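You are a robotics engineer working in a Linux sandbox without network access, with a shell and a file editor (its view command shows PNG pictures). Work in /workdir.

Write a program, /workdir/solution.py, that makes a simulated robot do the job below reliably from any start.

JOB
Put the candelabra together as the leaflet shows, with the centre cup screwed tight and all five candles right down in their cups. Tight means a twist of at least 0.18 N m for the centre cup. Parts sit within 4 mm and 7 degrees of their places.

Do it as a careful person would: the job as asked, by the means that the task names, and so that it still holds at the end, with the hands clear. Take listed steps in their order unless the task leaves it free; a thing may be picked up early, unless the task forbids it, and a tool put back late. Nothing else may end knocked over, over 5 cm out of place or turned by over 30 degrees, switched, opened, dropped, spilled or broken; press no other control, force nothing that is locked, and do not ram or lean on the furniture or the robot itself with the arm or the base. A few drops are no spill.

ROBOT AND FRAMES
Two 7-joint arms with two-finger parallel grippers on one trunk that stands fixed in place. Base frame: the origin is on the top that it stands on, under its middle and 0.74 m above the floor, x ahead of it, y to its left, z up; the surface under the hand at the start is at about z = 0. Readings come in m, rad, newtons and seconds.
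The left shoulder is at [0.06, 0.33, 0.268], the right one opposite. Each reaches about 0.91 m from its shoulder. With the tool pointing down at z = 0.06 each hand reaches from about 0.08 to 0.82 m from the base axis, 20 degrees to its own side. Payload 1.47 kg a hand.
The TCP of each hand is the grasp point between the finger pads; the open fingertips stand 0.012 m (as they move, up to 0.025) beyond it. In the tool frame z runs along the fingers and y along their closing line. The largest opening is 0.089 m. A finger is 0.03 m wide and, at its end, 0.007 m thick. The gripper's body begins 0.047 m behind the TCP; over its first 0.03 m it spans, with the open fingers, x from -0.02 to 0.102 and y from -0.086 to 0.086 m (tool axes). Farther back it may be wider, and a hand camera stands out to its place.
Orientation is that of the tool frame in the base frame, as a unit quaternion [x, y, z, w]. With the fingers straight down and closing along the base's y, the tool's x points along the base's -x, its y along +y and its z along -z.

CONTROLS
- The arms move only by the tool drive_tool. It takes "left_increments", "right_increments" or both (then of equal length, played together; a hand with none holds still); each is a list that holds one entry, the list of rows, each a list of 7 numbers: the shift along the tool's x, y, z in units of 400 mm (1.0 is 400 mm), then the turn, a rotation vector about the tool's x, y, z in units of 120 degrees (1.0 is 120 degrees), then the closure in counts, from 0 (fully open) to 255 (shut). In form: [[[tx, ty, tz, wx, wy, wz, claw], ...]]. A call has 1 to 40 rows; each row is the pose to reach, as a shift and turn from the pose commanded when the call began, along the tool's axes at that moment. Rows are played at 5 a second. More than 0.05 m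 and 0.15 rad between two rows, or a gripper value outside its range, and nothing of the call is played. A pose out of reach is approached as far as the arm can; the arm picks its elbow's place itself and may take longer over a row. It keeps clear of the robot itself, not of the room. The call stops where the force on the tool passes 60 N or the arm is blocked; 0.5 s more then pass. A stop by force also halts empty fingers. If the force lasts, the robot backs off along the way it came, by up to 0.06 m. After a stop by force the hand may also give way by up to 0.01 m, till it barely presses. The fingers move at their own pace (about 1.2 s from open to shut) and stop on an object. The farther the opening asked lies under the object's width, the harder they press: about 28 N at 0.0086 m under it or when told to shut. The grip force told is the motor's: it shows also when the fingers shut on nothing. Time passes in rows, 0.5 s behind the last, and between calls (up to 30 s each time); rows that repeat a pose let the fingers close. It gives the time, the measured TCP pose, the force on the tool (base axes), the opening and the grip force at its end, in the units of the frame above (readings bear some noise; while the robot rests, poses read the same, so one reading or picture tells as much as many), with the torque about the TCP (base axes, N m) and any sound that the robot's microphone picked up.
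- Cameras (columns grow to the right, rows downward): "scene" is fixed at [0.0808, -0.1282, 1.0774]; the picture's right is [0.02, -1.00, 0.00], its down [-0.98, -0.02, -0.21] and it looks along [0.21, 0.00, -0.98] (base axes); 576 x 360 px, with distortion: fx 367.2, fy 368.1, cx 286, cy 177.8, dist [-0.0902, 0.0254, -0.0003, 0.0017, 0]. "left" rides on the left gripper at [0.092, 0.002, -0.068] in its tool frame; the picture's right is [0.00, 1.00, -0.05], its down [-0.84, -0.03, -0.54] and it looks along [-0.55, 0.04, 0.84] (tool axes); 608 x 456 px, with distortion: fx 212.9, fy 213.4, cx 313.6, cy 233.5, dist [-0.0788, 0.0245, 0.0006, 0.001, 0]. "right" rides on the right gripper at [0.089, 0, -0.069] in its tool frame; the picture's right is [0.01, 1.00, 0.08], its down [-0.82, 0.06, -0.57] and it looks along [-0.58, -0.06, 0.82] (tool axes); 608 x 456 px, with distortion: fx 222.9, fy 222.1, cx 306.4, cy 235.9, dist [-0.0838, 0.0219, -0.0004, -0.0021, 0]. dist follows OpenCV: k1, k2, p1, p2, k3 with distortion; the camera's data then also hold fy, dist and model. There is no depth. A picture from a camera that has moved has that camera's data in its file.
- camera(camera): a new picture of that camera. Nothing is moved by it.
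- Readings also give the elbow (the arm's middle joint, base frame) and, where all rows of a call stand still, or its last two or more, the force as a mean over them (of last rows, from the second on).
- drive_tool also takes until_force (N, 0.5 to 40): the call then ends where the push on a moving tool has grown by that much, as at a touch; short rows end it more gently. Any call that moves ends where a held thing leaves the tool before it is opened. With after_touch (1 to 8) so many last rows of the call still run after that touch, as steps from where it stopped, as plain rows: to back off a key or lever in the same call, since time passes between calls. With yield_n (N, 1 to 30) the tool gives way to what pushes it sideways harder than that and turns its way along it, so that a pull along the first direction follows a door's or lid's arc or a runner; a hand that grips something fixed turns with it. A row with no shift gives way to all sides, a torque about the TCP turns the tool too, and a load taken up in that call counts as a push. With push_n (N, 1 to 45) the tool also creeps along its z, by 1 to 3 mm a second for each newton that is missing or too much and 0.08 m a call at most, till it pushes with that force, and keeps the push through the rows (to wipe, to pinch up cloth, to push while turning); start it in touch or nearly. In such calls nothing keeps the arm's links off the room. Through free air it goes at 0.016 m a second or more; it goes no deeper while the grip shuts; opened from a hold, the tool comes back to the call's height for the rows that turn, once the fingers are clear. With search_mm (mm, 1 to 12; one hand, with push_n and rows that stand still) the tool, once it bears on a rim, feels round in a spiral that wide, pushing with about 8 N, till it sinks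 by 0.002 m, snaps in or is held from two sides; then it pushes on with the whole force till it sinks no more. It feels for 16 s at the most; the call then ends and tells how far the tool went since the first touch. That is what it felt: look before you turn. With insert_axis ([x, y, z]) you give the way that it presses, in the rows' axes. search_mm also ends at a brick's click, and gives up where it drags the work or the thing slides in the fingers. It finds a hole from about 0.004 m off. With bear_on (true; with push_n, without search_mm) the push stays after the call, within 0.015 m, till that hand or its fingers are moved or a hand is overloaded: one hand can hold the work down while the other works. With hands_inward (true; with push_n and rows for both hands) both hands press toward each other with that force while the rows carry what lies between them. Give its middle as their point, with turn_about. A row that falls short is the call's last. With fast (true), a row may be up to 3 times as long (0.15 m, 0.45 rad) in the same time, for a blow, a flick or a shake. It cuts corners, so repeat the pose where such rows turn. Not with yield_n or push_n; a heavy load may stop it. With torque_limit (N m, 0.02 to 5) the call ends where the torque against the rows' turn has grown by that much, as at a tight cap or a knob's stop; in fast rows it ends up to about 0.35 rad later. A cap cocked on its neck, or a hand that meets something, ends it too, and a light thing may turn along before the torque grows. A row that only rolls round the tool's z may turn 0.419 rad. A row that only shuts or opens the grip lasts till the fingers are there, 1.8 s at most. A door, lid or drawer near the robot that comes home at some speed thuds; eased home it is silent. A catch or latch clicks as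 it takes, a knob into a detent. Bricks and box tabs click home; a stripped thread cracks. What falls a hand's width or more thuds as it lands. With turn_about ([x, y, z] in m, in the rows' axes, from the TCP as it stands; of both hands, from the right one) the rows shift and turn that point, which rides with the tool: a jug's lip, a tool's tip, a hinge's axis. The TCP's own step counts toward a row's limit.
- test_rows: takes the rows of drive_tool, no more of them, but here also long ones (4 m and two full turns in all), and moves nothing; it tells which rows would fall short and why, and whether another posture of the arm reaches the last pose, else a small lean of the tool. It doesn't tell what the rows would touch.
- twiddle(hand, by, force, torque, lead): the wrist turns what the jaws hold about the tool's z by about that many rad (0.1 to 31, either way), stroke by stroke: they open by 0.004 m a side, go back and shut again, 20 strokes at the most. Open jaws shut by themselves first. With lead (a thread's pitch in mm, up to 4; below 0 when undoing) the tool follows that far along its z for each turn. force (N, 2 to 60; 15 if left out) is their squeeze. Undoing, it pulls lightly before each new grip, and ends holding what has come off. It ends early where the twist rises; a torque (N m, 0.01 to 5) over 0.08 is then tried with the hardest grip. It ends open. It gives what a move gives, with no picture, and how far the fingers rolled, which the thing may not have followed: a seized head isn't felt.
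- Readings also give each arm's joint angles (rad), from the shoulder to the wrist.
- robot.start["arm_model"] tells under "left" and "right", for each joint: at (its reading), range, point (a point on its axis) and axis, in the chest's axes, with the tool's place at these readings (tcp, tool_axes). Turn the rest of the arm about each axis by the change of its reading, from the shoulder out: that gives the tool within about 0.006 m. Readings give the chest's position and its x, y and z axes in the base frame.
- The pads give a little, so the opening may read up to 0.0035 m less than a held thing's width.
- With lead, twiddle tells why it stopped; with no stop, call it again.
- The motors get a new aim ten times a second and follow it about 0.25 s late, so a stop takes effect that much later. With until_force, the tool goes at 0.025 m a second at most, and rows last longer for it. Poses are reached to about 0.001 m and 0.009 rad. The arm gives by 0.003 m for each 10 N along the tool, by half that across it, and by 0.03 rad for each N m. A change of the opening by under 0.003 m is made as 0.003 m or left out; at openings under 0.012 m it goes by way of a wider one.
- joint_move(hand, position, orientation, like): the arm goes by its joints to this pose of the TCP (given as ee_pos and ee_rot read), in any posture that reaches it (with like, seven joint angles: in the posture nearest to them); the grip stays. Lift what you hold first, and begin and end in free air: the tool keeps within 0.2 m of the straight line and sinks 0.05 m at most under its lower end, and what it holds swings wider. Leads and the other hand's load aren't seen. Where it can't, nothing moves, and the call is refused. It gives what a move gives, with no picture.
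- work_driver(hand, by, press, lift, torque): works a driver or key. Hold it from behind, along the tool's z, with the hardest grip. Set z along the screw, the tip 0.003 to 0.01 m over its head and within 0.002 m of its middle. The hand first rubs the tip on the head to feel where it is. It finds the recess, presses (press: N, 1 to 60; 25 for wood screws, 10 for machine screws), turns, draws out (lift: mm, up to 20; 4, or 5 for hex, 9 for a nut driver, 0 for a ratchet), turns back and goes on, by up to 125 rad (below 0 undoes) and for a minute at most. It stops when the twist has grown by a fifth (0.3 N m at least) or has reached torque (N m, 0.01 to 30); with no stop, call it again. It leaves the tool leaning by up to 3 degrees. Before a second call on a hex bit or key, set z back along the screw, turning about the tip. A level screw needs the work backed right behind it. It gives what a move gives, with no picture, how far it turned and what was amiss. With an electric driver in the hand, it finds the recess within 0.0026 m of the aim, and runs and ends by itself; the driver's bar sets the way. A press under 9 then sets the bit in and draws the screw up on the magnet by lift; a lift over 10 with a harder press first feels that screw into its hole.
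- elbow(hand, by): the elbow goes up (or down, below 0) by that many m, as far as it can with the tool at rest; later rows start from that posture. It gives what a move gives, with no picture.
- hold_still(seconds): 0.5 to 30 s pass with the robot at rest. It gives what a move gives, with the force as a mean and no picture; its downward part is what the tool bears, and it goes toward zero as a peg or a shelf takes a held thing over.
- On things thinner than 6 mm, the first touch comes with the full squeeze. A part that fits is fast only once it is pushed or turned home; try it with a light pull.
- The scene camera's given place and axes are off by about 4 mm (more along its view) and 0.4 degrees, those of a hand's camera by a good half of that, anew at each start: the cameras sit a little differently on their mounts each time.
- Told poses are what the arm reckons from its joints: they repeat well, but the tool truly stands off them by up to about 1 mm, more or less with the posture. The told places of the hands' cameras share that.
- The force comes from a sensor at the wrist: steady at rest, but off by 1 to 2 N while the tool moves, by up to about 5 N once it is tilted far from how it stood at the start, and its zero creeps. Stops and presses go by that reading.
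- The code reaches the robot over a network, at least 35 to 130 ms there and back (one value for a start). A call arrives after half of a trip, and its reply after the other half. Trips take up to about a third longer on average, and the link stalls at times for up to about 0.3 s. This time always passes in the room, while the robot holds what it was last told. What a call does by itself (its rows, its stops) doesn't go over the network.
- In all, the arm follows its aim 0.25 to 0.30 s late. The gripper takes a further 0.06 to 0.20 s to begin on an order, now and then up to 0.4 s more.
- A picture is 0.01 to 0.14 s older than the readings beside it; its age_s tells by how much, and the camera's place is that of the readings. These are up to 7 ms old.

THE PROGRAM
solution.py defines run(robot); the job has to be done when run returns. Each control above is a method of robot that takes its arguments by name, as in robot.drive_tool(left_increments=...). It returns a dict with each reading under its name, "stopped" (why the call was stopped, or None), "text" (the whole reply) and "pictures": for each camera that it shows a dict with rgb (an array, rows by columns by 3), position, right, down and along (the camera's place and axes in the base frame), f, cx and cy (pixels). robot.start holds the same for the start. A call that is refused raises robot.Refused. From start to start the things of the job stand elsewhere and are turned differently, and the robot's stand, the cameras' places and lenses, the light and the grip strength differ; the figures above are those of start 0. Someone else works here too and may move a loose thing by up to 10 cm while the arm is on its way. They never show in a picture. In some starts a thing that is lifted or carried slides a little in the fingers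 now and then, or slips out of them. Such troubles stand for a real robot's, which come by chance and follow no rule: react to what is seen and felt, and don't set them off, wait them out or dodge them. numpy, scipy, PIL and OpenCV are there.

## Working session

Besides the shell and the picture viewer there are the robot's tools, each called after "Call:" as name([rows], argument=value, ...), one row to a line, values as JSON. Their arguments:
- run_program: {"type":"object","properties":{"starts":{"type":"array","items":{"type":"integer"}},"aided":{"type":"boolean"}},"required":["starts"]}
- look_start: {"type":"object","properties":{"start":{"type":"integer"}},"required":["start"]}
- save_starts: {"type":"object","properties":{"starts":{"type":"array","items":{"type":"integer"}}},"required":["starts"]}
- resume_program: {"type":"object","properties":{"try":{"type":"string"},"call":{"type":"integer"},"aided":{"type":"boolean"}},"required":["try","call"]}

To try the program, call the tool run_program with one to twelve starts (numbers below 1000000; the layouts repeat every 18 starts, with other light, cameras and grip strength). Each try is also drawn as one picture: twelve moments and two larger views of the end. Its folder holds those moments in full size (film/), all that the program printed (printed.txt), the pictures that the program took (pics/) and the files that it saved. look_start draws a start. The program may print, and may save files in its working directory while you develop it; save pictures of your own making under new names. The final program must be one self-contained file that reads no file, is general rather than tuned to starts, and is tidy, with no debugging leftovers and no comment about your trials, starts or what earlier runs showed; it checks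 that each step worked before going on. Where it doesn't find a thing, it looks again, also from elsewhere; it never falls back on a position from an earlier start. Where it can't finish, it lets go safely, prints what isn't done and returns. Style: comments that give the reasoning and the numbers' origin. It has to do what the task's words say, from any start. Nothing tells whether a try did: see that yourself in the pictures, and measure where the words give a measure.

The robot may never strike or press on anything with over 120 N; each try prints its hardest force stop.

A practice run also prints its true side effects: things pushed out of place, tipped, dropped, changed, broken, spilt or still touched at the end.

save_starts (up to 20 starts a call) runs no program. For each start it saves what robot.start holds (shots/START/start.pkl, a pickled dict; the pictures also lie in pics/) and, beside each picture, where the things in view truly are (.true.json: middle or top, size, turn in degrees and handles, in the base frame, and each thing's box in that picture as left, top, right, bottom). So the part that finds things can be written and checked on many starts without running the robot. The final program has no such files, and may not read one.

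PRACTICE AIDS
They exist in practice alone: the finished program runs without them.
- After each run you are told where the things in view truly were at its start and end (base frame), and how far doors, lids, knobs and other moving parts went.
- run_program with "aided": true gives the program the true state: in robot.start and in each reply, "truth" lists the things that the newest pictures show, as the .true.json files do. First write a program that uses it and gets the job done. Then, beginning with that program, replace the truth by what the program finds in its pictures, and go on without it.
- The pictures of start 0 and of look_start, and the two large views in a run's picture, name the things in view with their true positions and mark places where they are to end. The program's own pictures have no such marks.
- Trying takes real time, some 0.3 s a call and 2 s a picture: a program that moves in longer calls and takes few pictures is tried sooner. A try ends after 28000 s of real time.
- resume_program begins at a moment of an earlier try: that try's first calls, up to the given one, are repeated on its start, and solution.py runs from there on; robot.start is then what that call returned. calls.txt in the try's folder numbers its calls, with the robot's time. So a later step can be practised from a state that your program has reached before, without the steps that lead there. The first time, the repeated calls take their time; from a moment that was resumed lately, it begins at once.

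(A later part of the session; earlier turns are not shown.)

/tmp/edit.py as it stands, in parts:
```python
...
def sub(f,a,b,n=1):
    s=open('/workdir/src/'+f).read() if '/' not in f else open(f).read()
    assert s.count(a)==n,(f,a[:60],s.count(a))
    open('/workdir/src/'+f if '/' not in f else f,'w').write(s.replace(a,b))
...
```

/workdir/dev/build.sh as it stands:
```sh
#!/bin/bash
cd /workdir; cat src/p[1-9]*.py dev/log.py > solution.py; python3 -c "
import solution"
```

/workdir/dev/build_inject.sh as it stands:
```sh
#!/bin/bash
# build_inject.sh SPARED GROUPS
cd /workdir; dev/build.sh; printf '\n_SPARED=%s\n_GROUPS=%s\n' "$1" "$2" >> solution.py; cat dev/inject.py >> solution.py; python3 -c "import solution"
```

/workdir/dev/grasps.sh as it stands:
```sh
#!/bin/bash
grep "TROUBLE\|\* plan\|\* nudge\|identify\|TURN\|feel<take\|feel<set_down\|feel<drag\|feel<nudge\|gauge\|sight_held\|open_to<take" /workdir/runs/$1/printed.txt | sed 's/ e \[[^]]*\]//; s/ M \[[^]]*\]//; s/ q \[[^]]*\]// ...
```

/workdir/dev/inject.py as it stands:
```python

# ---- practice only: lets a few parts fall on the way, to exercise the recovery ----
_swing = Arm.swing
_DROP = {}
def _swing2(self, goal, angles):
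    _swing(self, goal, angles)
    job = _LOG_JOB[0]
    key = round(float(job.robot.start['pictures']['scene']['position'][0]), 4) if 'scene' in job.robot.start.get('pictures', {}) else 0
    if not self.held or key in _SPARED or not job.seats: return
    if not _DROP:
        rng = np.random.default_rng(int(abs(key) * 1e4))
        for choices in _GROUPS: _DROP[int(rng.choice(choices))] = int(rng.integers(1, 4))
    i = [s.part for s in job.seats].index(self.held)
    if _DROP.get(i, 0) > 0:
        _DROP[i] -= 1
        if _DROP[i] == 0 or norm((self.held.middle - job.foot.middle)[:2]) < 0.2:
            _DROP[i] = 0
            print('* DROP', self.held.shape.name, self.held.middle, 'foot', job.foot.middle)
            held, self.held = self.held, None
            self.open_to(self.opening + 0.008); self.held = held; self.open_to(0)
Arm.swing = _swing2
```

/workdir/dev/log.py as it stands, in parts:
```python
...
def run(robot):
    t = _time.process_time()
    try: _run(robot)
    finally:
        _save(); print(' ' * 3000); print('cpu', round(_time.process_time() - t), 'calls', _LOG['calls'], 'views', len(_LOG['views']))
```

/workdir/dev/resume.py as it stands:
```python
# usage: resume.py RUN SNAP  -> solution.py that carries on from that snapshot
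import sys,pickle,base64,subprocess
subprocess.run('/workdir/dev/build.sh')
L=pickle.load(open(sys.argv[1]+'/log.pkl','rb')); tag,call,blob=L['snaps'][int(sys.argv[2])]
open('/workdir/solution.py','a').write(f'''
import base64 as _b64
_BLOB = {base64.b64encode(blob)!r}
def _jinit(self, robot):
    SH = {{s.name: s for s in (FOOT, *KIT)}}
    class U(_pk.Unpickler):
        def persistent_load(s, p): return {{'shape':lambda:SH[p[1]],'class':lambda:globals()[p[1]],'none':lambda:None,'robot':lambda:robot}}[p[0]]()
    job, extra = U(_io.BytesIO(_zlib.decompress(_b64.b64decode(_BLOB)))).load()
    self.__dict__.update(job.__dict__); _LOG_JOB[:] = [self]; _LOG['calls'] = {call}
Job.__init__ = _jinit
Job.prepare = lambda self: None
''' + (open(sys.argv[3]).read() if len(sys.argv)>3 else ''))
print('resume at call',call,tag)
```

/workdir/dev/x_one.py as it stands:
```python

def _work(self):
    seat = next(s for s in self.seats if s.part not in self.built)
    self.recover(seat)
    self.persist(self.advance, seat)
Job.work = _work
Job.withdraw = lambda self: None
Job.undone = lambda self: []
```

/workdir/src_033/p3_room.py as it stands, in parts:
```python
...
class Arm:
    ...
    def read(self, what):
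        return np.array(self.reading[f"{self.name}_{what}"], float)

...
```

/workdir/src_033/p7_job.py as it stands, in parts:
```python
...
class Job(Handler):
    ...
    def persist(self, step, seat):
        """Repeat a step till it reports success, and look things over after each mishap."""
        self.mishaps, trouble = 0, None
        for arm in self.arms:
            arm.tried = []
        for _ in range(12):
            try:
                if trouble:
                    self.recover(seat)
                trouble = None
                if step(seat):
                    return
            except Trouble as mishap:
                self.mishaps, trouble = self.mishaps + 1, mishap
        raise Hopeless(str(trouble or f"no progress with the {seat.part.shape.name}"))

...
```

```bash
cd /workdir && dev/grasps.sh 041_start100 40
```

```text
* identify drip pan 0.86 err [ 0.2 -0.8 0. ] tilt 180.0/180 (1.8s)
* plan #5 drip pan right slant 158 cost 6.24 from [0.17 0.24 0.01]/180 to [ 0.38 -0. 0.01]/180 carry (38.0s)
 [315] open_to<take<pick r [204.4 165.6 105.2] yaw -59.8 lean 20.0 F [-0.5 0.1 0.4] op 75.5 
 [322] feel<take<pick r [166.6 238.8 33.3] yaw 157.4 lean 21.9 F [0. 1.5 0.9] op 75.5 STOP
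 [324] open_to<take<pick r [167.9 237.4 36.9] yaw 157.4 lean 21.9 F [-0.6 0.1 0.4] op 61.5 
 [325] feel<take<pick r [163.7 239. 25.3] yaw 157.4 lean 21.9 F [0.4 0.7 0.9] op 61.5 
 [326] open_to<take<pick r [163.3 238.8 25.2] yaw 157.4 lean 22.0 F [-0.2 0.1 0.9] op 54.4 
 TROUBLE the right arm refused a move: it found no way there; nothing moved [snap 2]
 TROUBLE the right arm refused a move: it found no way there; nothing moved [snap 4]
* identify drip pan 0.86 err [ 0.1 -0.9 0. ] tilt 180.0/180 (2.0s)
* plan #5 drip pan right slant 158 cost 6.30 from [0.17 0.24 0.01]/180 to [0.38 0. 0.01]/180 carry (38.4s)
 [363] open_to<take<pick r [208.7 165.2 104.8] yaw -60.2 lean 20.2 F [-0.8 0.1 0.5] op 74.8 
 [370] feel<take<pick r [164. 239.8 25.2] yaw 157.4 lean 22.1 F [-0.5 0.6 0.8] op 74.8 
 [371] open_to<take<pick r [163.8 239.6 25.2] yaw 157.6 lean 22.1 F [-0.6 0.3 0.9] op 54.4 
 TROUBLE the drip pan slipped out of the right hand [snap 6]
 TROUBLE the right arm refused a move: it found no way there; nothing moved [snap 8]
* identify drip pan 0.85 err [ 2.2 -2.8 0. ] tilt 180.0/180 (2.1s)
* plan #5 drip pan right slant 158 cost 7.31 from [0.17 0.24 0.01]/180 to [0.38 0. 0.01]/180 carry (37.8s)
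 [405] open_to<take<pick r [209.3 163.2 105.5] yaw -60.2 lean 19.9 F [-1.1 0.3 0.5] op 74.8 
 [412] feel<take<pick r [166.5 236.9 25.2] yaw 157.7 lean 22.1 F [-1.1 0.7 0.5] op 74.8 
 [413] open_to<take<pick r [166.6 237. 25.5] yaw 157.7 lean 22.1 F [-1.1 0.7 0.9] op 54.1 
* sight_held drip pan agree 0.75 moved [-0.9 -0.1 -0.1] [ 0. 0.5 -0. ] err [0.4 0. 0.4] tilt 179.5/180 (0.1s)
 [422] feel<set_down<relocate r [377.2 0.7 25.7] yaw 157.7 lean 22.6 F [-0.8 0.9 0.7] op 54.1 STOP
* identify drip pan 0.86 err [ 0.4 -1.1 -39. ] tilt 180.0/180 (1.9s)
* plan #5 drip pan left slant -118 cost 2.84 from [ 0.38 -0. 0.01]/180 to [ 0.34 -0.04 0.02]/77 carry (17.4s)
 [444] open_to<take<pick l [377.1 3.1 117. ] yaw 60.0 lean 0.2 F [0.2 0.5 0.9] op 75.5 
 [449] feel<take<pick l [375. -12. 23.9] yaw -112.2 lean 61.9 F [0.5 0.8 1.1] op 75.5 
 [450] open_to<take<pick l [374.6 -12. 23.4] yaw -112.2 lean 61.9 F [1.1 0.8 0.8] op 54.1 
 TROUBLE the drip pan slipped out of the left hand [snap 11]
* identify drip pan 0.88 at [382.1 -10.7 2. ] tilt 180.0 yaw 0.0 (2.4s)
* plan #5 drip pan left slant -118 cost 3.16 from [ 0.38 -0.01 0.01]/180 to [ 0.37 -0.04 0.02]/77 carry (54.1s)
 [488] open_to<take<pick l [380.3 -7.8 117. ] yaw 60.2 lean 0.2 F [0. 0.5 0.8] op 74.8 
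 [493] feel<take<pick l [377.2 -21.8 23.6] yaw -112.4 lean 62.1 F [1.1 0.6 1. ] op 74.8 
 [494] open_to<take<pick l [377.1 -21.6 23.3] yaw -112.4 lean 62.1 F [1. 0.9 1.4] op 54.4 
* sight_held drip pan agree 0.81 moved [-0.2 -0.3 0.5] [0.2 2. 0. ] err [-0.5 -1.6 0.8] tilt 78.9/77 (0.1s)
 [500] feel<set_down<relocate l [356.9 -40.2 29.3] yaw -0.2 lean 42.6 F [0.4 0.8 1.4] op 54.4 STOP
* identify drip pan 0.86 err [-0.7 -1.3 0.3] tilt 0.0/0 (2.4s)
* plan #5 drip pan right slant -0 cost 0.31 from [ 0.37 -0.04 -0. ]/0 to [0.26 0.25 0.11]/0 fit (2.2s)
 [531] open_to<take<pick r [ 290.3 -329.9 619.7] yaw -180.0 lean 0.3 F [-1.2 0.9 0.2] op 74.8 
 [538] feel<take<pick r [374. -40. 21.2] yaw -45.0 lean 0.2 F [-1.3 1. 0.3] op 74.8 
```

```bash
cd /workdir && python3 dev/resume.py runs/033_start201 8 dev/x_one.py
```

```text
resume at call 193 recover
```

Call:
resume_program(try="033_start201", call=193, aided=true)

```text
start 201: the program ran to its end; ended at 1368 s after 376 calls; force stops 0; side effects: none; picture: runs/042_start201/film.png
truly, at the start (base frame, m): long branch middle [0.458, -0.06, 0.02], turned -103.0 degrees; spacer bead middle [0.384, -0.415, 0.01], turned -106.0 degrees; short branch middle [0.513, -0.501, 0.02], turned -3.0 degrees; drip pan middle [0.176, -0.284, 0.004], turned 102.0 degrees; drip pan middle [0.161, -0.067, 0.004], turned -29.0 degrees; drip pan middle [0.227, -0.104, 0.004], turned -137.0 degrees; drip pan middle [0.368, 0.081, 0.004], turned -125.0 degrees; red candle middle [0.23, -0.471, 0.053], turned 113.0 degrees; red candle middle [0.212, -0.528, 0.053], turned 134.0 degrees; red candle middle [0.193, -0.585, 0.053], turned 4.0 degrees; red candle middle [0.278, -0.518, 0.053], turned 59.0 degrees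; red candle middle [0.26, -0.575, 0.053], turned 133.0 degrees; centre cup middle [0.268, -0.398, 0.022], turned -101.0 degrees; leaflet middle [0.608, -0.018, 0.131], turned -96.0 degrees; candelabra foot middle [0.334, -0.261, 0.08], turned -151.0 degrees; candle holder block middle [0.24, -0.537, 0.011], turned -108.0 degrees
truly, at the end (base frame, m): long branch middle [0.334, -0.261, 0.115], turned -154.0 degrees; spacer bead middle [0.384, -0.415, 0.01], turned -106.0 degrees; short branch middle [0.513, -0.501, 0.02], turned -3.0 degrees; drip pan middle [0.341, 0.001, 0.004], turned 102.0 degrees; drip pan middle [0.161, -0.067, 0.004], turned -29.0 degrees; drip pan middle [0.227, -0.104, 0.004], turned -137.0 degrees; drip pan middle [0.368, 0.081, 0.004], turned -125.0 degrees; red candle middle [0.23, -0.471, 0.053], turned 113.0 degrees; red candle middle [0.212, -0.528, 0.053], turned 134.0 degrees; red candle middle [0.193, -0.585, 0.053], turned 4.0 degrees; red candle middle [0.278, -0.518, 0.053], turned 59.0 degrees; red candle middle [0.26, -0.575, 0.053], turned 133.0 degrees; centre cup middle [0.268, -0.398, 0.022], turned -101.0 degrees; candelabra foot middle [0.334, -0.261, 0.08], turned -151.0 degrees; candle holder block middle [0.24, -0.537, 0.011], turned -108.0 degrees; leaflet middle [0.611, -0.018, 0.131], turned -95.0 degrees
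                                                                                                                                                                                                                                                                                                                                                                                                                                                                                                                                                                                                                                                                                                                                                                                                                                                                                                                                                                                                                                                                                                                                                                                                                                                                                                                                                                                                                                                                                                                                                                                                                                                                                                                                                                                                                                                                                                                                                                                                                                                                                                                                                                                                                                                                                                                                                                                                                                                                                                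                                                                        
cpu 269 calls 569 views 92
```

```bash
cd /workdir && dev/grasps.sh 042_start201 60
```

```text
* identify long branch 0.70 at [489.1 -69.5 19.3] tilt 180.0 yaw 83.6 (5.6s)
 TROUBLE neither hand gets at the long branch [snap 2]
* identify long branch 0.69 at [489.4 -69.5 19.3] tilt 180.0 yaw 83.5 (4.0s)
 TROUBLE neither hand gets at the long branch [snap 5]
* identify long branch 0.68 at [489.4 -69.3 19.3] tilt 180.0 yaw 83.5 (4.3s)
 [299] feel<nudge<relocate r [484.8 91.5 30.9] yaw 179.8 lean 40.2 F [-0.1 -0.2 -0.3] op 0.0 
 [300] feel<nudge<relocate r [484. 39.3 30.7] yaw 179.8 lean 40.2 F [-0.3 0. -0.3] op 0.0 
 [302] feel<nudge<relocate r [445.2 43.7 76.8] yaw 179.9 lean 40.1 F [-0.2 0. -0.3] op 0.0 
* nudge long branch from [ 0.49 -0.07 0.02] to [ 0.49 -0.11 0.02] (3.8s)
* identify long branch 0.69 at [ 486.7 -106.5 19.3] tilt 180.0 yaw 83.1 (4.1s)
 [331] feel<nudge<relocate r [485.5 56.4 30.5] yaw -60.3 lean 30.0 F [-0.1 0. -0.2] op 0.0 
 [332] feel<nudge<relocate r [485.6 4.8 31.1] yaw -60.2 lean 30.0 F [-0.2 0.1 -0.6] op 0.0 
 [334] feel<nudge<relocate r [470.4 34.8 83.6] yaw -60.2 lean 30.0 F [-0.4 -0.3 -0.4] op 0.0 
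* nudge long branch from [ 0.49 -0.11 0.02] to [ 0.49 -0.15 0.02] (3.5s)
* identify long branch 0.67 err [ 0.5 -0.7 -0.7] yaw -0.5 tilt 180.0/180 (4.1s)
 [355] feel<nudge<relocate r [ 482.9 -314.1 31.4] yaw 120.0 lean 29.9 F [0.1 0. 0. ] op 0.0 
 [356] feel<nudge<relocate r [ 482.7 -262. 31.2] yaw 120.0 lean 29.9 F [ 0.2 -0.3 -0.2] op 0.0 
 [358] feel<nudge<relocate r [ 498.5 -292.1 83.8] yaw 120.0 lean 29.9 F [ 0. 0. -0.2] op 0.0 
* nudge long branch from [ 0.48 -0.15 0.02] to [ 0.48 -0.11 0.02] (3.7s)
* identify long branch 0.68 err [ 0.2 -0.1 -0.7] yaw -0.4 tilt 180.0/180 (4.0s)
 [383] feel<nudge<relocate r [ 493. -146.5 48.1] yaw -30.3 lean 30.1 F [-0.5 0.3 -0.3] op 0.0 STOP
 [384] feel<nudge<relocate r [ 466.8 -131.6 100.5] yaw -30.2 lean 30.0 F [-0.2 0.1 -0.5] op 0.0 
* nudge long branch from [ 0.48 -0.11 0.02] to [ 0.46 -0.08 0.02] (3.6s)
* identify long branch 0.70 err [ 0.1 0.1 -0.7] yaw -0.4 tilt 180.0/180 (4.3s)
 [407] feel<nudge<relocate r [479.1 51.7 30.7] yaw 120.1 lean 40.1 F [-0.5 0.3 -0.4] op 0.0 
 [408] feel<nudge<relocate r [478.9 -0.1 31.2] yaw 120.1 lean 40.1 F [-0.6 0.3 -0.5] op 0.0 
 [410] feel<nudge<relocate r [459. 37.6 76.8] yaw 120.1 lean 40.1 F [-0.5 0.2 -0.4] op 0.0 
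* nudge long branch from [ 0.48 -0.11 0.02] to [ 0.48 -0.15 0.02] (3.8s)
* identify long branch 0.67 err [ 0.1 -0.3 -0.7] yaw -0.3 tilt 180.0/180 (4.1s)
 [434] feel<nudge<relocate r [473.8 2.3 30. ] yaw -60.1 lean 19.9 F [-0.2 0.2 -0.3] op 0.0 
 [435] feel<nudge<relocate r [473.4 -50. 30.9] yaw -60.1 lean 19.9 F [-0.4 0.2 -0.5] op 0.0 
 [437] feel<nudge<relocate r [463.4 -28.3 87.5] yaw -60.1 lean 19.9 F [-0.1 0.2 -0.3] op 0.0 
* nudge long branch from [ 0.47 -0.16 0.02] to [ 0.47 -0.2 0.02] (3.8s)
* identify long branch 0.69 err [ 0.3 0.2 -0.7] yaw -0.4 tilt 180.0/180 (4.0s)
* plan #0 long branch right slant -128 cost 2.46 from [ 0.47 -0.19 0.04]/180 to [0.27 0.2 0.04]/140 carry (4.6s)
 [459] open_to<take<pick r [ 454.8 -218.9 202.4] yaw 60.0 lean 0.1 F [ 0.2 0. -0.4] op 51.9 
 [463] feel<take<pick r [ 466.4 -202.2 51.5] yaw -103.7 lean 52.0 F [ 0. 0.2 -0.5] op 51.9 
 [464] open_to<take<pick r [ 466.2 -202.4 51.2] yaw -103.7 lean 52.0 F [-0.1 0.1 -0.2] op 32.1 
* sight_held long branch agree 0.68 moved [-0.7 0.1 -0. ] [-0. -0.1 -0.5] err [-0.8 0.6 -0.5] yaw 0.3 tilt 140.4/140 (0.3s)
 [472] feel<set_down<relocate r [281.5 192. 47.4] yaw -110.7 lean 61.8 F [0.3 0.5 0. ] op 32.1 STOP
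 TROUBLE no free way for the right hand [snap 14]
 TROUBLE no free way for the right hand [snap 15]
* identify long branch 0.50 err [-0.6 0.4 0.9] yaw -0.2 tilt 77.5/79 (6.1s)
* plan #0 long branch right slant 62 cost 0.57 from [0.29 0.19 0.01]/78 to [0.27 0.19 0.01]/25 drag (2.9s)
 [495] open_to<take<drag r [249.2 176.9 202.3] yaw 30.0 lean 0.0 F [-0.1 0.3 -0.3] op 48.4 
 [499] feel<take<drag r [246.2 77.6 34.9] yaw -2.3 lean 15.8 F [-0.1 0.3 -0.4] op 48.4 
 [500] open_to<take<drag r [246.1 77.7 35.1] yaw -2.3 lean 15.8 F [-0.2 -0.2 -0.1] op 28.8 
 [502] feel<drag<relocate r [258. 78. 64.4] yaw -2.4 lean 36.7 F [ 0. 0.1 -1. ] op 28.8 
 [503] feel<drag<relocate r [258.2 77.9 52.5] yaw -2.4 lean 36.7 F [ 0.4 0.3 -0.3] op 28.8 
* identify long branch 0.65 err [-0.2 -0.1 0.3] yaw 0.2 tilt 0.0/0 (4.5s)
* plan #0 long branch right slant -0 cost 0.96 from [ 0.26 0.19 -0. ]/0 to [ 0.42 -0.04 -0. ]/0 carry (4.4s)
 [533] open_to<take<pick r [240. 176.7 204. ] yaw 30.2 lean 0.3 F [-0.2 0.3 -0.2] op 51.9 
 [538] feel<take<pick r [263.6 193.5 26.4] yaw -93.8 lean 0.0 F [ 0. 0.4 -0.3] op 51.9 
 [539] open_to<take<pick r [263.5 193.5 26.3] yaw -93.8 lean 0.0 F [ 0.2 0.1 -0.2] op 32.1 
* sight_held long branch agree 0.59 moved [-0.8 -0.6 6.3] [-0.8 -0.3 -1.9] err [ 155.1 -232.4 34. ] yaw -39.2 tilt 0.6/0 (0.3s)
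 [545] feel<set_down<relocate r [421.3 -39.7 31.9] yaw -136.9 lean 0.7 F [ 0.2 0.2 -0.1] op 32.1 STOP
* plan #0 long branch left slant -0 cost 0.26 from [ 0.42 -0.04 -0. ]/0 to [ 0.33 -0.26 0.09]/0 fit (0.9s)
 [548] open_to<take<pick l [290.1 330.2 619.8] yaw 88.2 lean 0.0 F [0.4 2.3 0.4] op 51.9 
 [555] feel<take<pick l [420.1 -40.4 26.1] yaw -135.0 lean 0.2 F [0.2 2.5 0.7] op 51.9 
 [556] open_to<take<pick l [420.1 -40.5 26.4] yaw -135.0 lean 0.2 F [0.2 2.5 0.8] op 32.1 
```

```bash
cd /workdir && python3 - <<'E'
exec(open('dev/edit.py').read())
sub('p7_job.py','''        for _ in range(12):
            try:
                if trouble:''','''        for _ in range(20):
            try:
                if trouble:''')
E
grep -A1 "no free way" runs/033_start206/printed.txt | grep -v "no free\|--" | cut -c1-60; grep -A1 "no free way" runs/033_start214/printed.txt | grep -v "no free\|^--" | cut -c1-60; sed -i "s/print(' ' \* 3000); //" dev/log.py; tail -8 dev/log.py; dev/build_inject.sh '[]' '[(0,2),(1,3),(4,5,6,7),(8,9,10,11,12)]'
```

```text
    [13] travel<park<make_room l [420.3 270.  493.5] e [-0.3
    [42] travel<park<make_room l [379.6 225.6 478.7] e [ 0.3
    [44] travel<park<make_room l [276.6 408.2 480.2] e [ 0.2
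    [3] travel<look_round<take_stock r [ 452.3 -463.1  280.8
    [29] travel<look_at<survey l [275.2 408.  420.7] e [-0.1
    [39] travel<park<make_room l [378.9 226.9 478.2] e [ 0.3
    [41] travel<park<make_room l [276.2 407.9 479.5] e [ 0.4
_wrap(Job, 'sight_post', lambda r, b, j, v: _err(j.foot))
for _n in ('advance', 'set_aside', 'tighten', 'recover'): _wrap(Job, _n, lambda *a: None, lambda j, seat, n=_n: print('* ====', n, seat.part.shape.name, 'after call', _LOG['calls'], '[snap %s]' % _snap(n, seat)))
_run = run
def run(robot):
    t = _time.process_time()
    try: _run(robot)
    finally:
        _save(); print('cpu', round(_time.process_time() - t), 'calls', _LOG['calls'], 'views', len(_LOG['views']))
```

```bash
cd /workdir && sed -i "s/_save(); print('cpu'/_save(); print(' ' * 3000); print('cpu'/" dev/log.py && dev/build_inject.sh '[]' '[(0,2),(1,3),(4,5,6,7),(8,9,10,11,12)]'; tail -2 dev/log.py
```

```text
    finally:
        _save(); print(' ' * 3000); print('cpu', round(_time.process_time() - t), 'calls', _LOG['calls'], 'views', len(_LOG['views']))
```

Call:
run_program(starts=[300,301,302,303,304,305,306,307,308,309,310,311], aided=true)

```text
start 300: the program ran to its end; ended at 1670 s after 707 calls; force stops 0; side effects: cand candle was dropped, not set down; cand knop was dropped, not set down; cand long was dropped, not set down; picture: runs/043_start300/film.png
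truly, at the start (base frame, m): long branch middle [0.626, 0.25, 0.018], turned -146.0 degrees; spacer bead middle [0.521, 0.395, 0.008], turned 9.0 degrees; short branch middle [0.415, -0.139, 0.018], turned -76.0 degrees; drip pan middle [0.245, 0.12, 0.002], turned 137.0 degrees; drip pan middle [0.482, 0.513, 0.002], turned -172.0 degrees; drip pan middle [0.589, 0.46, 0.002], turned 114.0 degrees; drip pan middle [0.396, 0.289, 0.002], turned 19.0 degrees; red candle middle [0.276, 0.016, 0.051], turned -144.0 degrees; red candle middle [0.233, -0.025, 0.051], turned 92.0 degrees; red candle middle [0.189, -0.066, 0.051], turned -163.0 degrees; red candle middle [0.296, -0.048, 0.051], turned -42.0 degrees; red candle middle [0.252, -0.089, 0.051], turned 98.0 degrees; centre cup middle [0.43, 0.011, 0.02], turned -134.0 degrees; candle holder block middle [0.253, -0.047, 0.009], turned -137.0 degrees; candelabra foot middle [0.406, 0.147, 0.077], turned -70.0 degrees; wax taper tin middle [0.454, -0.362, 0.063], turned -82.0 degrees
truly, at the end (base frame, m): long branch middle [0.409, 0.149, 0.112], turned -157.0 degrees; spacer bead middle [0.409, 0.15, 0.118], turned 176.0 degrees; short branch middle [0.409, 0.15, 0.15], turned -67.0 degrees; drip pan middle [0.303, 0.105, 0.115], turned 137.0 degrees; drip pan middle [0.442, 0.071, 0.153], turned 141.0 degrees; drip pan middle [0.376, 0.228, 0.153], turned -134.0 degrees; drip pan middle [0.515, 0.194, 0.115], turned -26.0 degrees; red candle middle [0.516, 0.194, 0.164], turned -8.0 degrees; red candle middle [0.375, 0.228, 0.202], turned 47.0 degrees; red candle middle [0.411, 0.149, 0.222], turned 144.0 degrees; red candle middle [0.303, 0.105, 0.164], turned -177.0 degrees; red candle middle [0.441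, 0.069, 0.202], turned 77.0 degrees; centre cup middle [0.409, 0.149, 0.168], turned -85.0 degrees; silver polish tin middle [0.363, -0.502, 0.048], turned -156.0 degrees; wax taper tin middle [0.454, -0.362, 0.063], turned -82.0 degrees
                                                                                                                                                                                                                                                                                                                                                                                                                                                                                                                                                                                                                                                                                                                                                                                                                                                                                                                                                                                                                                                                                                                                                                                                                                                                                                                                                                                                                                                                                                                                                                                                                                                                                                                                                                                                                                                                                                                                                                                                                                                                                                                                                                                                                                                 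                                                                                                                                                                                                                                                                                                                      
cpu 359 calls 707 views 176

start 301: the program ran to its end; ended at 1598 s after 683 calls; force stops 0; side effects: cand long was dropped, not set down; cand pan was dropped, not set down; cand cup was dropped, not set down; picture: runs/043_start301/film.png
truly, at the start (base frame, m): long branch middle [0.607, 0.245, 0.017], turned -148.0 degrees; spacer bead middle [0.493, 0.035, 0.007], turned 17.0 degrees; short branch middle [0.407, -0.109, 0.017], turned -122.0 degrees; drip pan middle [0.506, 0.449, 0.002], turned -82.0 degrees; drip pan middle [0.63, 0.336, 0.002], turned 123.0 degrees; drip pan middle [0.426, 0.324, 0.002], turned 111.0 degrees; drip pan middle [0.593, 0.514, 0.002], turned 43.0 degrees; red candle middle [0.224, 0.048, 0.05], turned 80.0 degrees; red candle middle [0.176, 0.012, 0.05], turned -169.0 degrees; red candle middle [0.128, -0.024, 0.05], turned 167.0 degrees; red candle middle [0.236, -0.018, 0.05], turned 37.0 degrees; red candle middle [0.187, -0.054, 0.05], turned 103.0 degrees; centre cup middle [0.282, 0.11, 0.013], turned -148.0 degrees; candelabra foot middle [0.403, 0.166, 0.077], turned -166.0 degrees; candle holder block middle [0.194, -0.012, 0.008], turned -143.0 degrees
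truly, at the end (base frame, m): long branch middle [0.403, 0.165, 0.112], turned 16.0 degrees; spacer bead middle [0.403, 0.166, 0.118], turned -102.0 degrees; short branch middle [0.403, 0.166, 0.15], turned -74.0 degrees; drip pan middle [0.38, 0.247, 0.153], turned -44.0 degrees; drip pan middle [0.514, 0.197, 0.115], turned 92.0 degrees; drip pan middle [0.293, 0.133, 0.115], turned 104.0 degrees; drip pan middle [0.427, 0.084, 0.153], turned 98.0 degrees; red candle middle [0.293, 0.134, 0.163], turned 119.0 degrees; red candle middle [0.38, 0.246, 0.201], turned 48.0 degrees; red candle middle [0.406, 0.165, 0.222], turned -155.0 degrees; red candle middle [0.514, 0.197, 0.163], turned -15.0 degrees; red candle middle [0.428, 0.084, 0.201], turned -40.0 degrees; centre cup middle [0.404, 0.166, 0.168], turned 53.0 degrees; wax taper tin middle [0.31, -0.363, 0.062], turned -151.0 degrees; silver polish tin middle [0.194, -0.429, 0.047], turned 172.0 degrees
                                                                                                                                                                                                                                                                                                                                                                                                                                                                                                                                                                                                                                                                                                                                                                                                                                                                                                                                                                                                                                                                                                                                                                                                                                                                                                                                                                                                                                                                           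                                                                                                                                                                                                                                                                                                                                                                                                                                                                                                                                                                                                                                                                                                                                                                                                                                                                                                                                                                                                                                                                                            
cpu 298 calls 683 views 156

start 302: the program ran to its end; ended at 1855 s after 819 calls; force stops 1, the hardest at 131 N; side effects: none; picture: runs/043_start302/film.png
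truly, at the start (base frame, m): long branch middle [0.474, -0.023, 0.011], turned 75.0 degrees; spacer bead middle [0.215, -0.269, 0.001], turned -16.0 degrees; short branch middle [0.454, -0.392, 0.011], turned -175.0 degrees; drip pan middle [0.397, -0.063, -0.004], turned 129.0 degrees; drip pan middle [0.495, -0.249, -0.004], turned 151.0 degrees; drip pan middle [0.379, 0.143, -0.004], turned 90.0 degrees; red candle middle [0.217, -0.396, 0.044], turned -9.0 degrees; red candle middle [0.213, -0.456, 0.044], turned 168.0 degrees; red candle middle [0.208, -0.515, 0.044], turned -52.0 degrees; red candle middle [0.275, -0.43, 0.044], turned -19.0 degrees; red candle middle [0.27, -0.49, 0.044], turned -92.0 degrees; centre cup middle [0.191, -0.162, 0.007], turned 73.0 degrees; leaflet middle [0.699, -0.035, 0.123], turned -95.0 degrees; candelabra foot middle [0.369, -0.259, 0.071], turned -67.0 degrees; wadding tin middle [0.696, 0.292, 0.016], turned -58.0 degrees
truly, at the end (base frame, m): long branch middle [0.367, -0.267, 0.106], turned -157.0 degrees; spacer bead middle [0.367, -0.268, 0.112], turned 130.0 degrees; short branch middle [0.366, -0.267, 0.144], turned -66.0 degrees; drip pan middle [0.261, -0.312, 0.109], turned 170.0 degrees; drip pan middle [0.331, -0.189, 0.146], turned -85.0 degrees; drip pan middle [0.473, -0.222, 0.109], turned -96.0 degrees; drip pan middle [0.4, -0.344, 0.146], turned 159.0 degrees; red candle middle [0.261, -0.312, 0.157], turned -179.0 degrees; red candle middle [0.331, -0.189, 0.195], turned -100.0 degrees; red candle middle [0.366, -0.267, 0.215], turned 105.0 degrees; red candle middle [0.472, -0.222, 0.157], turned -18.0 degrees; red candle middle [0.4, -0.344, 0.195], turned 22.0 degrees; centre cup middle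 [0.366, -0.267, 0.162], turned -71.0 degrees; candle holder block middle [0.243, -0.458, 0.002], turned -94.0 degrees
                                                                                                                                                                                                                                                                                                                                                                                                                                                                                                                                                                                                                                                                                                                                                                                                                                                                                                                                                                                                                                                                                                                                                                                                                                                                                                                                                                                                                                                                                                                                                                                                                                                                                                                                                                                                                                                                                                                                                                                                                                                                                                                                                                                                                                                                                                                                                                         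                                                                                                                                                                                              
cpu 393 calls 808 views 183

start 303: the program ran to its end; ended at 2515 s after 962 calls; force stops 1, the hardest at 60 N; side effects: none; picture: runs/043_start303/film.png
truly, at the start (base frame, m): long branch middle [0.585, 0.228, 0.012], turned -129.0 degrees; spacer bead middle [0.271, 0.312, 0.002], turned -80.0 degrees; short branch middle [0.331, -0.186, 0.012], turned 111.0 degrees; drip pan middle [0.412, 0.258, -0.003], turned -40.0 degrees; drip pan middle [0.559, 0.407, -0.003], turned -20.0 degrees; drip pan middle [0.39, -0.044, -0.003], turned 8.0 degrees; drip pan middle [0.384, 0.395, -0.003], turned 111.0 degrees; red candle middle [0.195, 0.007, 0.045], turned -156.0 degrees; red candle middle [0.151, -0.035, 0.045], turned -108.0 degrees; red candle middle [0.108, -0.077, 0.045], turned 28.0 degrees; red candle middle [0.215, -0.057, 0.045], turned -50.0 degrees; red candle middle [0.172, -0.099, 0.045], turned -96.0 degrees; centre cup middle [0.246, 0.115, 0.014], turned -109.0 degrees; candelabra foot middle [0.375, 0.104, 0.072], turned -120.0 degrees; leaflet middle [0.728, 0.128, 0.124], turned -135.0 degrees; candle holder block middle [0.172, -0.057, 0.003], turned -136.0 degrees
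truly, at the end (base frame, m): long branch middle [0.374, 0.102, 0.107], turned -31.0 degrees; spacer bead middle [0.374, 0.103, 0.113], turned -22.0 degrees; short branch middle [0.374, 0.102, 0.145], turned -121.0 degrees; drip pan middle [0.423, 0.276, -0.003], turned -37.0 degrees; drip pan middle [0.559, 0.407, -0.003], turned -20.0 degrees; drip pan middle [0.39, -0.044, -0.003], turned 8.0 degrees; red candle middle [0.195, 0.007, 0.045], turned -156.0 degrees; red candle middle [0.151, -0.035, 0.045], turned -108.0 degrees; red candle middle [0.108, -0.077, 0.045], turned 28.0 degrees; red candle middle [0.215, -0.057, 0.045], turned -50.0 degrees; red candle middle [0.172, -0.099, 0.045], turned -96.0 degrees; centre cup middle [0.2, 0.177, 0.008], turned -145.0 degrees
                                                                                                                                                                                                                                                                                                                                                                                                                                                                                                                                                                                                                                                                                                                                                                                                                                                                                                                                                                                                                                                                                                                                                                                                                                                                                                                                                                                                                                                                                                                                                                                                                                                                      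                                                                                                                                                                                                                                                                                                                                                                                                                                                                                                                                                                                                                                                                                                                                                                                                                                                                                                 
cpu 942 calls 962 views 263

start 304: the program ran to its end; ended at 2790 s after 1278 calls; force stops 0; side effects: none; picture: runs/043_start304/film.png
truly, at the start (base frame, m): long branch middle [0.436, 0.071, 0.013], turned -84.0 degrees; spacer bead middle [0.145, 0.071, 0.003], turned -62.0 degrees; short branch middle [0.639, -0.224, 0.013], turned -62.0 degrees; drip pan middle [0.345, 0.179, -0.002], turned -158.0 degrees; drip pan middle [0.341, 0.002, -0.002], turned 99.0 degrees; drip pan middle [0.477, -0.143, -0.002], turned -8.0 degrees; drip pan middle [0.237, 0.012, -0.002], turned -37.0 degrees; red candle middle [0.266, -0.335, 0.046], turned -88.0 degrees; red candle middle [0.269, -0.395, 0.046], turned -103.0 degrees; red candle middle [0.272, -0.455, 0.046], turned -46.0 degrees; red candle middle [0.328, -0.362, 0.046], turned 26.0 degrees; red candle middle [0.331, -0.422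, 0.046], turned 109.0 degrees; centre cup middle [0.394, -0.273, 0.015], turned -112.0 degrees; leaflet middle [0.589, 0.142, 0.125], turned -84.0 degrees; candelabra foot middle [0.339, -0.154, 0.073], turned -35.0 degrees; candle holder block middle [0.299, -0.393, 0.004], turned -87.0 degrees
truly, at the end (base frame, m): long branch middle [0.337, -0.154, 0.108], turned -125.0 degrees; spacer bead middle [0.337, -0.154, 0.114], turned -178.0 degrees; short branch middle [0.337, -0.153, 0.146], turned -35.0 degrees; drip pan middle [0.267, -0.105, 0.149], turned -81.0 degrees; drip pan middle [0.271, -0.248, 0.111], turned -94.0 degrees; drip pan middle [0.403, -0.06, 0.111], turned 18.0 degrees; drip pan middle [0.406, -0.202, 0.149], turned 105.0 degrees; red candle middle [0.404, -0.059, 0.16], turned -4.0 degrees; red candle middle [0.406, -0.202, 0.197], turned -120.0 degrees; red candle middle [0.337, -0.153, 0.217], turned -172.0 degrees; red candle middle [0.271, -0.247, 0.16], turned -69.0 degrees; red candle middle [0.268, -0.105, 0.197], turned -7.0 degrees; centre cup middle [0.337, -0.153, 0.164], turned -127.0 degrees; candle holder block middle [0.28, -0.39, 0.004], turned -79.0 degrees
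                                                                                                                                                                                                                                                                                                                                                                                                                                                                                                                                                                                                                                                                                                                                                                                                                                                                                                                                                                                                                                                                                                                                                                                                                                                                                                                                                                                                                                                                                                                                                                                                                                                                                                                                                                                                                                                                                                                                                                                                                                                                                                                                                                                                                                                                                                                                                                                                                                                                                                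                                                                      
cpu 582 calls 1272 views 341

start 305: the program ran to its end; ended at 3495 s after 1540 calls; force stops 1, the hardest at 88 N; side effects: none; picture: runs/043_start305/film.png
truly, at the start (base frame, m): long branch middle [0.671, 0.184, 0.013], turned -125.0 degrees; spacer bead middle [0.313, 0.277, 0.003], turned 80.0 degrees; short branch middle [0.399, -0.106, 0.013], turned -151.0 degrees; drip pan middle [0.565, 0.366, -0.003], turned 16.0 degrees; drip pan middle [0.548, 0.264, -0.003], turned 94.0 degrees; drip pan middle [0.68, 0.379, -0.003], turned 43.0 degrees; drip pan middle [0.372, 0.21, -0.003], turned -117.0 degrees; red candle middle [0.264, 0.011, 0.046], turned -29.0 degrees; red candle middle [0.216, -0.025, 0.046], turned -160.0 degrees; red candle middle [0.167, -0.06, 0.046], turned -15.0 degrees; red candle middle [0.275, -0.056, 0.046], turned -118.0 degrees; red candle middle [0.227, -0.091, 0.046], turned -110.0 degrees; centre cup middle [0.33, 0.028, 0.009], turned 139.0 degrees; candelabra foot middle [0.445, 0.13, 0.072], turned -85.0 degrees; candle holder block middle [0.233, -0.049, 0.004], turned -144.0 degrees; leaflet middle [0.821, 0.111, 0.124], turned -130.0 degrees
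truly, at the end (base frame, m): long branch middle [0.615, 0.214, 0.108], turned -92.0 degrees; spacer bead middle [0.615, 0.213, 0.114], turned -51.0 degrees; short branch middle [0.615, 0.214, 0.146], turned 178.0 degrees; drip pan middle [0.7, 0.211, 0.148], turned 65.0 degrees; drip pan middle [0.618, 0.328, 0.11], turned 52.0 degrees; drip pan middle [0.53, 0.215, 0.148], turned 14.0 degrees; drip pan middle [0.612, 0.099, 0.11], turned 33.0 degrees; red candle middle [0.612, 0.101, 0.16], turned 41.0 degrees; red candle middle [0.7, 0.211, 0.197], turned 27.0 degrees; red candle middle [0.615, 0.214, 0.217], turned -58.0 degrees; red candle middle [0.618, 0.328, 0.159], turned -94.0 degrees; red candle middle [0.53, 0.216, 0.197], turned -67.0 degrees; centre cup middle [0.615, 0.213, 0.163], turned 9.0 degrees; wax taper tin middle [0.363, -0.419, 0.058], turned -98.0 degrees; silver polish tin middle [0.238, -0.451, 0.043], turned -179.0 degrees
                                                                                                                                                                                                                                                                                                                                                                                                                                                                                                                                                                                                                                                                                                                                                                                                                                                                                                                                                                                                                                                                                                                                                                                                                                                                                                                                                                                                                                                                                     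                                                                                                                                                                                                                                                                                                                                                                                                                                                                                                                                                                                                                                                                                                                                                                                                                                                                                                                                                                                                                                                                                 
cpu 873 calls 1540 views 423

start 306: the program ran to its end; ended at 1067 s after 506 calls; force stops 0; side effects: none; picture: runs/043_start306/film.png
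truly, at the start (base frame, m): long branch middle [0.542, -0.089, 0.021], turned -79.0 degrees; spacer bead middle [0.355, -0.292, 0.011], turned 14.0 degrees; short branch middle [0.596, -0.434, 0.021], turned 168.0 degrees; drip pan middle [0.24, 0.102, 0.005], turned -178.0 degrees; drip pan middle [0.284, -0.046, 0.005], turned 91.0 degrees; drip pan middle [0.232, -0.263, 0.005], turned 28.0 degrees; drip pan middle [0.223, 0.01, 0.005], turned 157.0 degrees; red candle middle [0.269, -0.376, 0.054], turned -132.0 degrees; red candle middle [0.278, -0.436, 0.054], turned -47.0 degrees; red candle middle [0.287, -0.495, 0.054], turned -4.0 degrees; red candle middle [0.333, -0.397, 0.054], turned -71.0 degrees; red candle middle [0.342, -0.456, 0.054], turned -164.0 degrees; centre cup middle [0.399, 0.139, 0.016], turned -124.0 degrees; candelabra foot middle [0.37, -0.183, 0.08], turned -91.0 degrees; candle holder block middle [0.307, -0.431, 0.012], turned -81.0 degrees; leaflet middle [0.684, 0.095, 0.132], turned -91.0 degrees
truly, at the end (base frame, m): long branch middle [0.371, -0.183, 0.116], turned 179.0 degrees; spacer bead middle [0.371, -0.183, 0.122], turned -31.0 degrees; short branch middle [0.458, -0.198, 0.082], turned 76.0 degrees; drip pan middle [0.24, 0.102, 0.005], turned -178.0 degrees; drip pan middle [0.284, -0.046, 0.005], turned 91.0 degrees; drip pan middle [0.232, -0.263, 0.005], turned 28.0 degrees; drip pan middle [0.223, 0.01, 0.005], turned 157.0 degrees; red candle middle [0.269, -0.376, 0.054], turned -132.0 degrees; red candle middle [0.278, -0.436, 0.054], turned -47.0 degrees; red candle middle [0.287, -0.495, 0.054], turned -4.0 degrees; red candle middle [0.333, -0.397, 0.054], turned -71.0 degrees; red candle middle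 [0.342, -0.456, 0.054], turned -164.0 degrees; centre cup middle [0.381, 0.04, 0.023], turned 47.0 degrees
                                                                                                                                                                                                                                                                                                                                                                                                                                                                                                                                                                                                                                                                                                                                                                                                                                                                                                                                                                                                                                                                                                                                                                                                                                                                                                                                                                                                                                                                                                                                                                                                                                                                                                                                                                                                                                                                                                                                                                                                                                                                                                                                                                                                                                                                                                                                                                                    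                                                                                                                                                                                   
cpu 308 calls 506 views 159

start 307: the program ran to its end; ended at 1227 s after 594 calls; force stops 0; side effects: none; picture: runs/043_start307/film.png
truly, at the start (base frame, m): long branch middle [0.406, 0.362, 0.012], turned 90.0 degrees; spacer bead middle [0.327, 0.246, 0.002], turned -15.0 degrees; short branch middle [0.521, -0.105, 0.012], turned 83.0 degrees; drip pan middle [0.141, 0.132, -0.004], turned 13.0 degrees; drip pan middle [0.255, 0.38, -0.004], turned -89.0 degrees; drip pan middle [0.143, 0.053, -0.004], turned -86.0 degrees; drip pan middle [0.473, 0.095, -0.004], turned -18.0 degrees; red candle middle [0.233, -0.109, 0.045], turned 75.0 degrees; red candle middle [0.248, -0.167, 0.045], turned 12.0 degrees; red candle middle [0.263, -0.225, 0.045], turned -95.0 degrees; red candle middle [0.299, -0.123, 0.045], turned -119.0 degrees; red candle middle [0.314, -0.181, 0.045], turned 124.0 degrees; centre cup middle [0.232, -0.018, 0.007], turned -87.0 degrees; leaflet middle [0.561, 0.416, 0.123], turned -83.0 degrees; wax taper tin middle [0.704, -0.235, 0.057], turned -114.0 degrees; candelabra foot middle [0.321, 0.108, 0.071], turned -84.0 degrees
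truly, at the end (base frame, m): long branch middle [0.321, 0.108, 0.107], turned 96.0 degrees; short branch middle [0.282, 0.009, 0.065], turned -161.0 degrees; drip pan middle [0.221, 0.28, -0.004], turned 13.0 degrees; drip pan middle [0.255, 0.38, -0.004], turned -89.0 degrees; drip pan middle [0.143, 0.053, -0.004], turned -86.0 degrees; drip pan middle [0.473, 0.095, -0.004], turned -18.0 degrees; red candle middle [0.233, -0.109, 0.045], turned 75.0 degrees; red candle middle [0.248, -0.167, 0.045], turned 12.0 degrees; red candle middle [0.263, -0.225, 0.045], turned -95.0 degrees; red candle middle [0.299, -0.123, 0.045], turned -119.0 degrees; red candle middle [0.314, -0.181, 0.045], turned 124.0 degrees; centre cup middle [0.42, -0.165, 0.014], turned 81.0 degrees; candle holder block middle [0.277, -0.16, 0.003], turned -75.0 degrees; candelabra foot middle [0.321, 0.109, 0.071], turned -84.0 degrees
                                                                                                                                                                                                                                                                                                                                                                                                                                                                                                                                                                                                                                                                                                                                                                                                                                                                                                                                                                                                                                                                                                                                                                                                                                                                                                                                                                                                                                                                                                                               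                                                                                                                                                                                                                                                                                                                                                                                                                                                                                                                                                                                                                                                                                                                                                                                                                                                                                                                                                                                                                                        
cpu 342 calls 594 views 179

start 308: the program ran to its end; ended at 1650 s after 739 calls; force stops 0; side effects: none; picture: runs/043_start308/film.png
truly, at the start (base frame, m): long branch middle [0.692, 0.24, 0.017], turned 36.0 degrees; spacer bead middle [0.339, 0.421, 0.007], turned 84.0 degrees; short branch middle [0.438, -0.061, 0.017], turned -117.0 degrees; drip pan middle [0.365, 0.301, 0.001], turned -35.0 degrees; drip pan middle [0.678, 0.423, 0.001], turned -50.0 degrees; drip pan middle [0.478, 0.375, 0.001], turned -128.0 degrees; drip pan middle [0.517, 0.525, 0.001], turned -81.0 degrees; red candle middle [0.189, 0.086, 0.05], turned -179.0 degrees; red candle middle [0.145, 0.046, 0.05], turned 1.0 degrees; red candle middle [0.101, 0.005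, 0.05], turned -79.0 degrees; red candle middle [0.208, 0.022, 0.05], turned -17.0 degrees; red candle middle [0.164, -0.019, 0.05], turned 22.0 degrees; centre cup middle [0.305, 0.127, 0.013], turned 112.0 degrees; candelabra foot middle [0.411, 0.167, 0.077], turned -166.0 degrees; candle holder block middle [0.165, 0.024, 0.008], turned -138.0 degrees; leaflet middle [0.825, 0.115, 0.128], turned -141.0 degrees
truly, at the end (base frame, m): long branch middle [0.411, 0.167, 0.112], turned 12.0 degrees; spacer bead middle [0.41, 0.167, 0.118], turned -84.0 degrees; short branch middle [0.411, 0.167, 0.15], turned -78.0 degrees; drip pan middle [0.299, 0.142, 0.114], turned -1.0 degrees; drip pan middle [0.429, 0.084, 0.152], turned 142.0 degrees; drip pan middle [0.524, 0.192, 0.114], turned 20.0 degrees; drip pan middle [0.394, 0.25, 0.152], turned -68.0 degrees; red candle middle [0.298, 0.142, 0.163], turned -76.0 degrees; red candle middle [0.429, 0.083, 0.201], turned -145.0 degrees; red candle middle [0.411, 0.167, 0.221], turned -113.0 degrees; red candle middle [0.524, 0.192, 0.163], turned 42.0 degrees; red candle middle [0.395, 0.25, 0.201], turned 80.0 degrees; centre cup middle [0.411, 0.167, 0.168], turned 11.0 degrees; wax taper tin middle [0.299, -0.346, 0.062], turned -94.0 degrees; silver polish tin middle [0.255, -0.444, 0.047], turned -95.0 degrees
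                                                                                                                                                                                                                                                                                                                                                                                                                                                                                                                                                                                                                                                                                                                                                                                                                                                                                                                                                                                                                                                                                                                                                                                                                                                                                                                                                                                                                                                                                                                                                                                                                                                                                                                                                                                                                                                                                                                                                                                                                                                                                                                                                                                                                                                                                                                                                                                                                                                                                                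                                                                       
cpu 303 calls 737 views 169

start 309: the program ran to its end; ended at 2409 s after 1046 calls; force stops 0; side effects: none; picture: runs/043_start309/film.png
truly, at the start (base frame, m): long branch middle [0.458, -0.06, 0.02], turned -103.0 degrees; spacer bead middle [0.384, -0.415, 0.01], turned -106.0 degrees; short branch middle [0.513, -0.501, 0.02], turned -3.0 degrees; drip pan middle [0.176, -0.284, 0.004], turned 102.0 degrees; drip pan middle [0.161, -0.067, 0.004], turned -29.0 degrees; drip pan middle [0.227, -0.104, 0.004], turned -137.0 degrees; drip pan middle [0.368, 0.081, 0.004], turned -125.0 degrees; red candle middle [0.23, -0.471, 0.053], turned 113.0 degrees; red candle middle [0.212, -0.528, 0.053], turned 134.0 degrees; red candle middle [0.193, -0.585, 0.053], turned 4.0 degrees; red candle middle [0.278, -0.518, 0.053], turned 59.0 degrees; red candle middle [0.26, -0.575, 0.053], turned 133.0 degrees; centre cup middle [0.268, -0.398, 0.022], turned -101.0 degrees; leaflet middle [0.608, -0.018, 0.131], turned -96.0 degrees; candelabra foot middle [0.334, -0.261, 0.08], turned -151.0 degrees; candle holder block middle [0.24, -0.537, 0.011], turned -108.0 degrees
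truly, at the end (base frame, m): long branch middle [0.334, -0.26, 0.115], turned 27.0 degrees; spacer bead middle [0.334, -0.26, 0.121], turned -148.0 degrees; short branch middle [0.334, -0.26, 0.153], turned -64.0 degrees; drip pan middle [0.438, -0.209, 0.117], turned 7.0 degrees; drip pan middle [0.372, -0.336, 0.155], turned 110.0 degrees; drip pan middle [0.232, -0.311, 0.117], turned 92.0 degrees; drip pan middle [0.297, -0.184, 0.155], turned 58.0 degrees; red candle middle [0.437, -0.209, 0.166], turned -175.0 degrees; red candle middle [0.371, -0.337, 0.204], turned -42.0 degrees; red candle middle [0.334, -0.26, 0.224], turned 75.0 degrees; red candle middle [0.232, -0.311, 0.166], turned 176.0 degrees; red candle middle [0.297, -0.185, 0.204], turned -80.0 degrees; centre cup middle [0.334, -0.26, 0.171], turned 35.0 degrees; candle holder block middle [0.243, -0.534, 0.011], turned -108.0 degrees
                                                                                                                                                                                                                                                                                                                                                                                                                                                                                                                                                                                                                                                                                                                                                                                                                                                                                                                                                                                                                                                                                                                                                                                                                                                                                                                                                                                                                                                                                                                                  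                                                                                                                                                                                                                                                                                                                                                                                                                                                                                                                                                                                                                                                                                                                                                                                                                                                                                                                                                                                                                                    
cpu 576 calls 1045 views 238

start 310: the program ran to its end; ended at 2728 s after 1198 calls; force stops 0; side effects: none; picture: runs/043_start310/film.png
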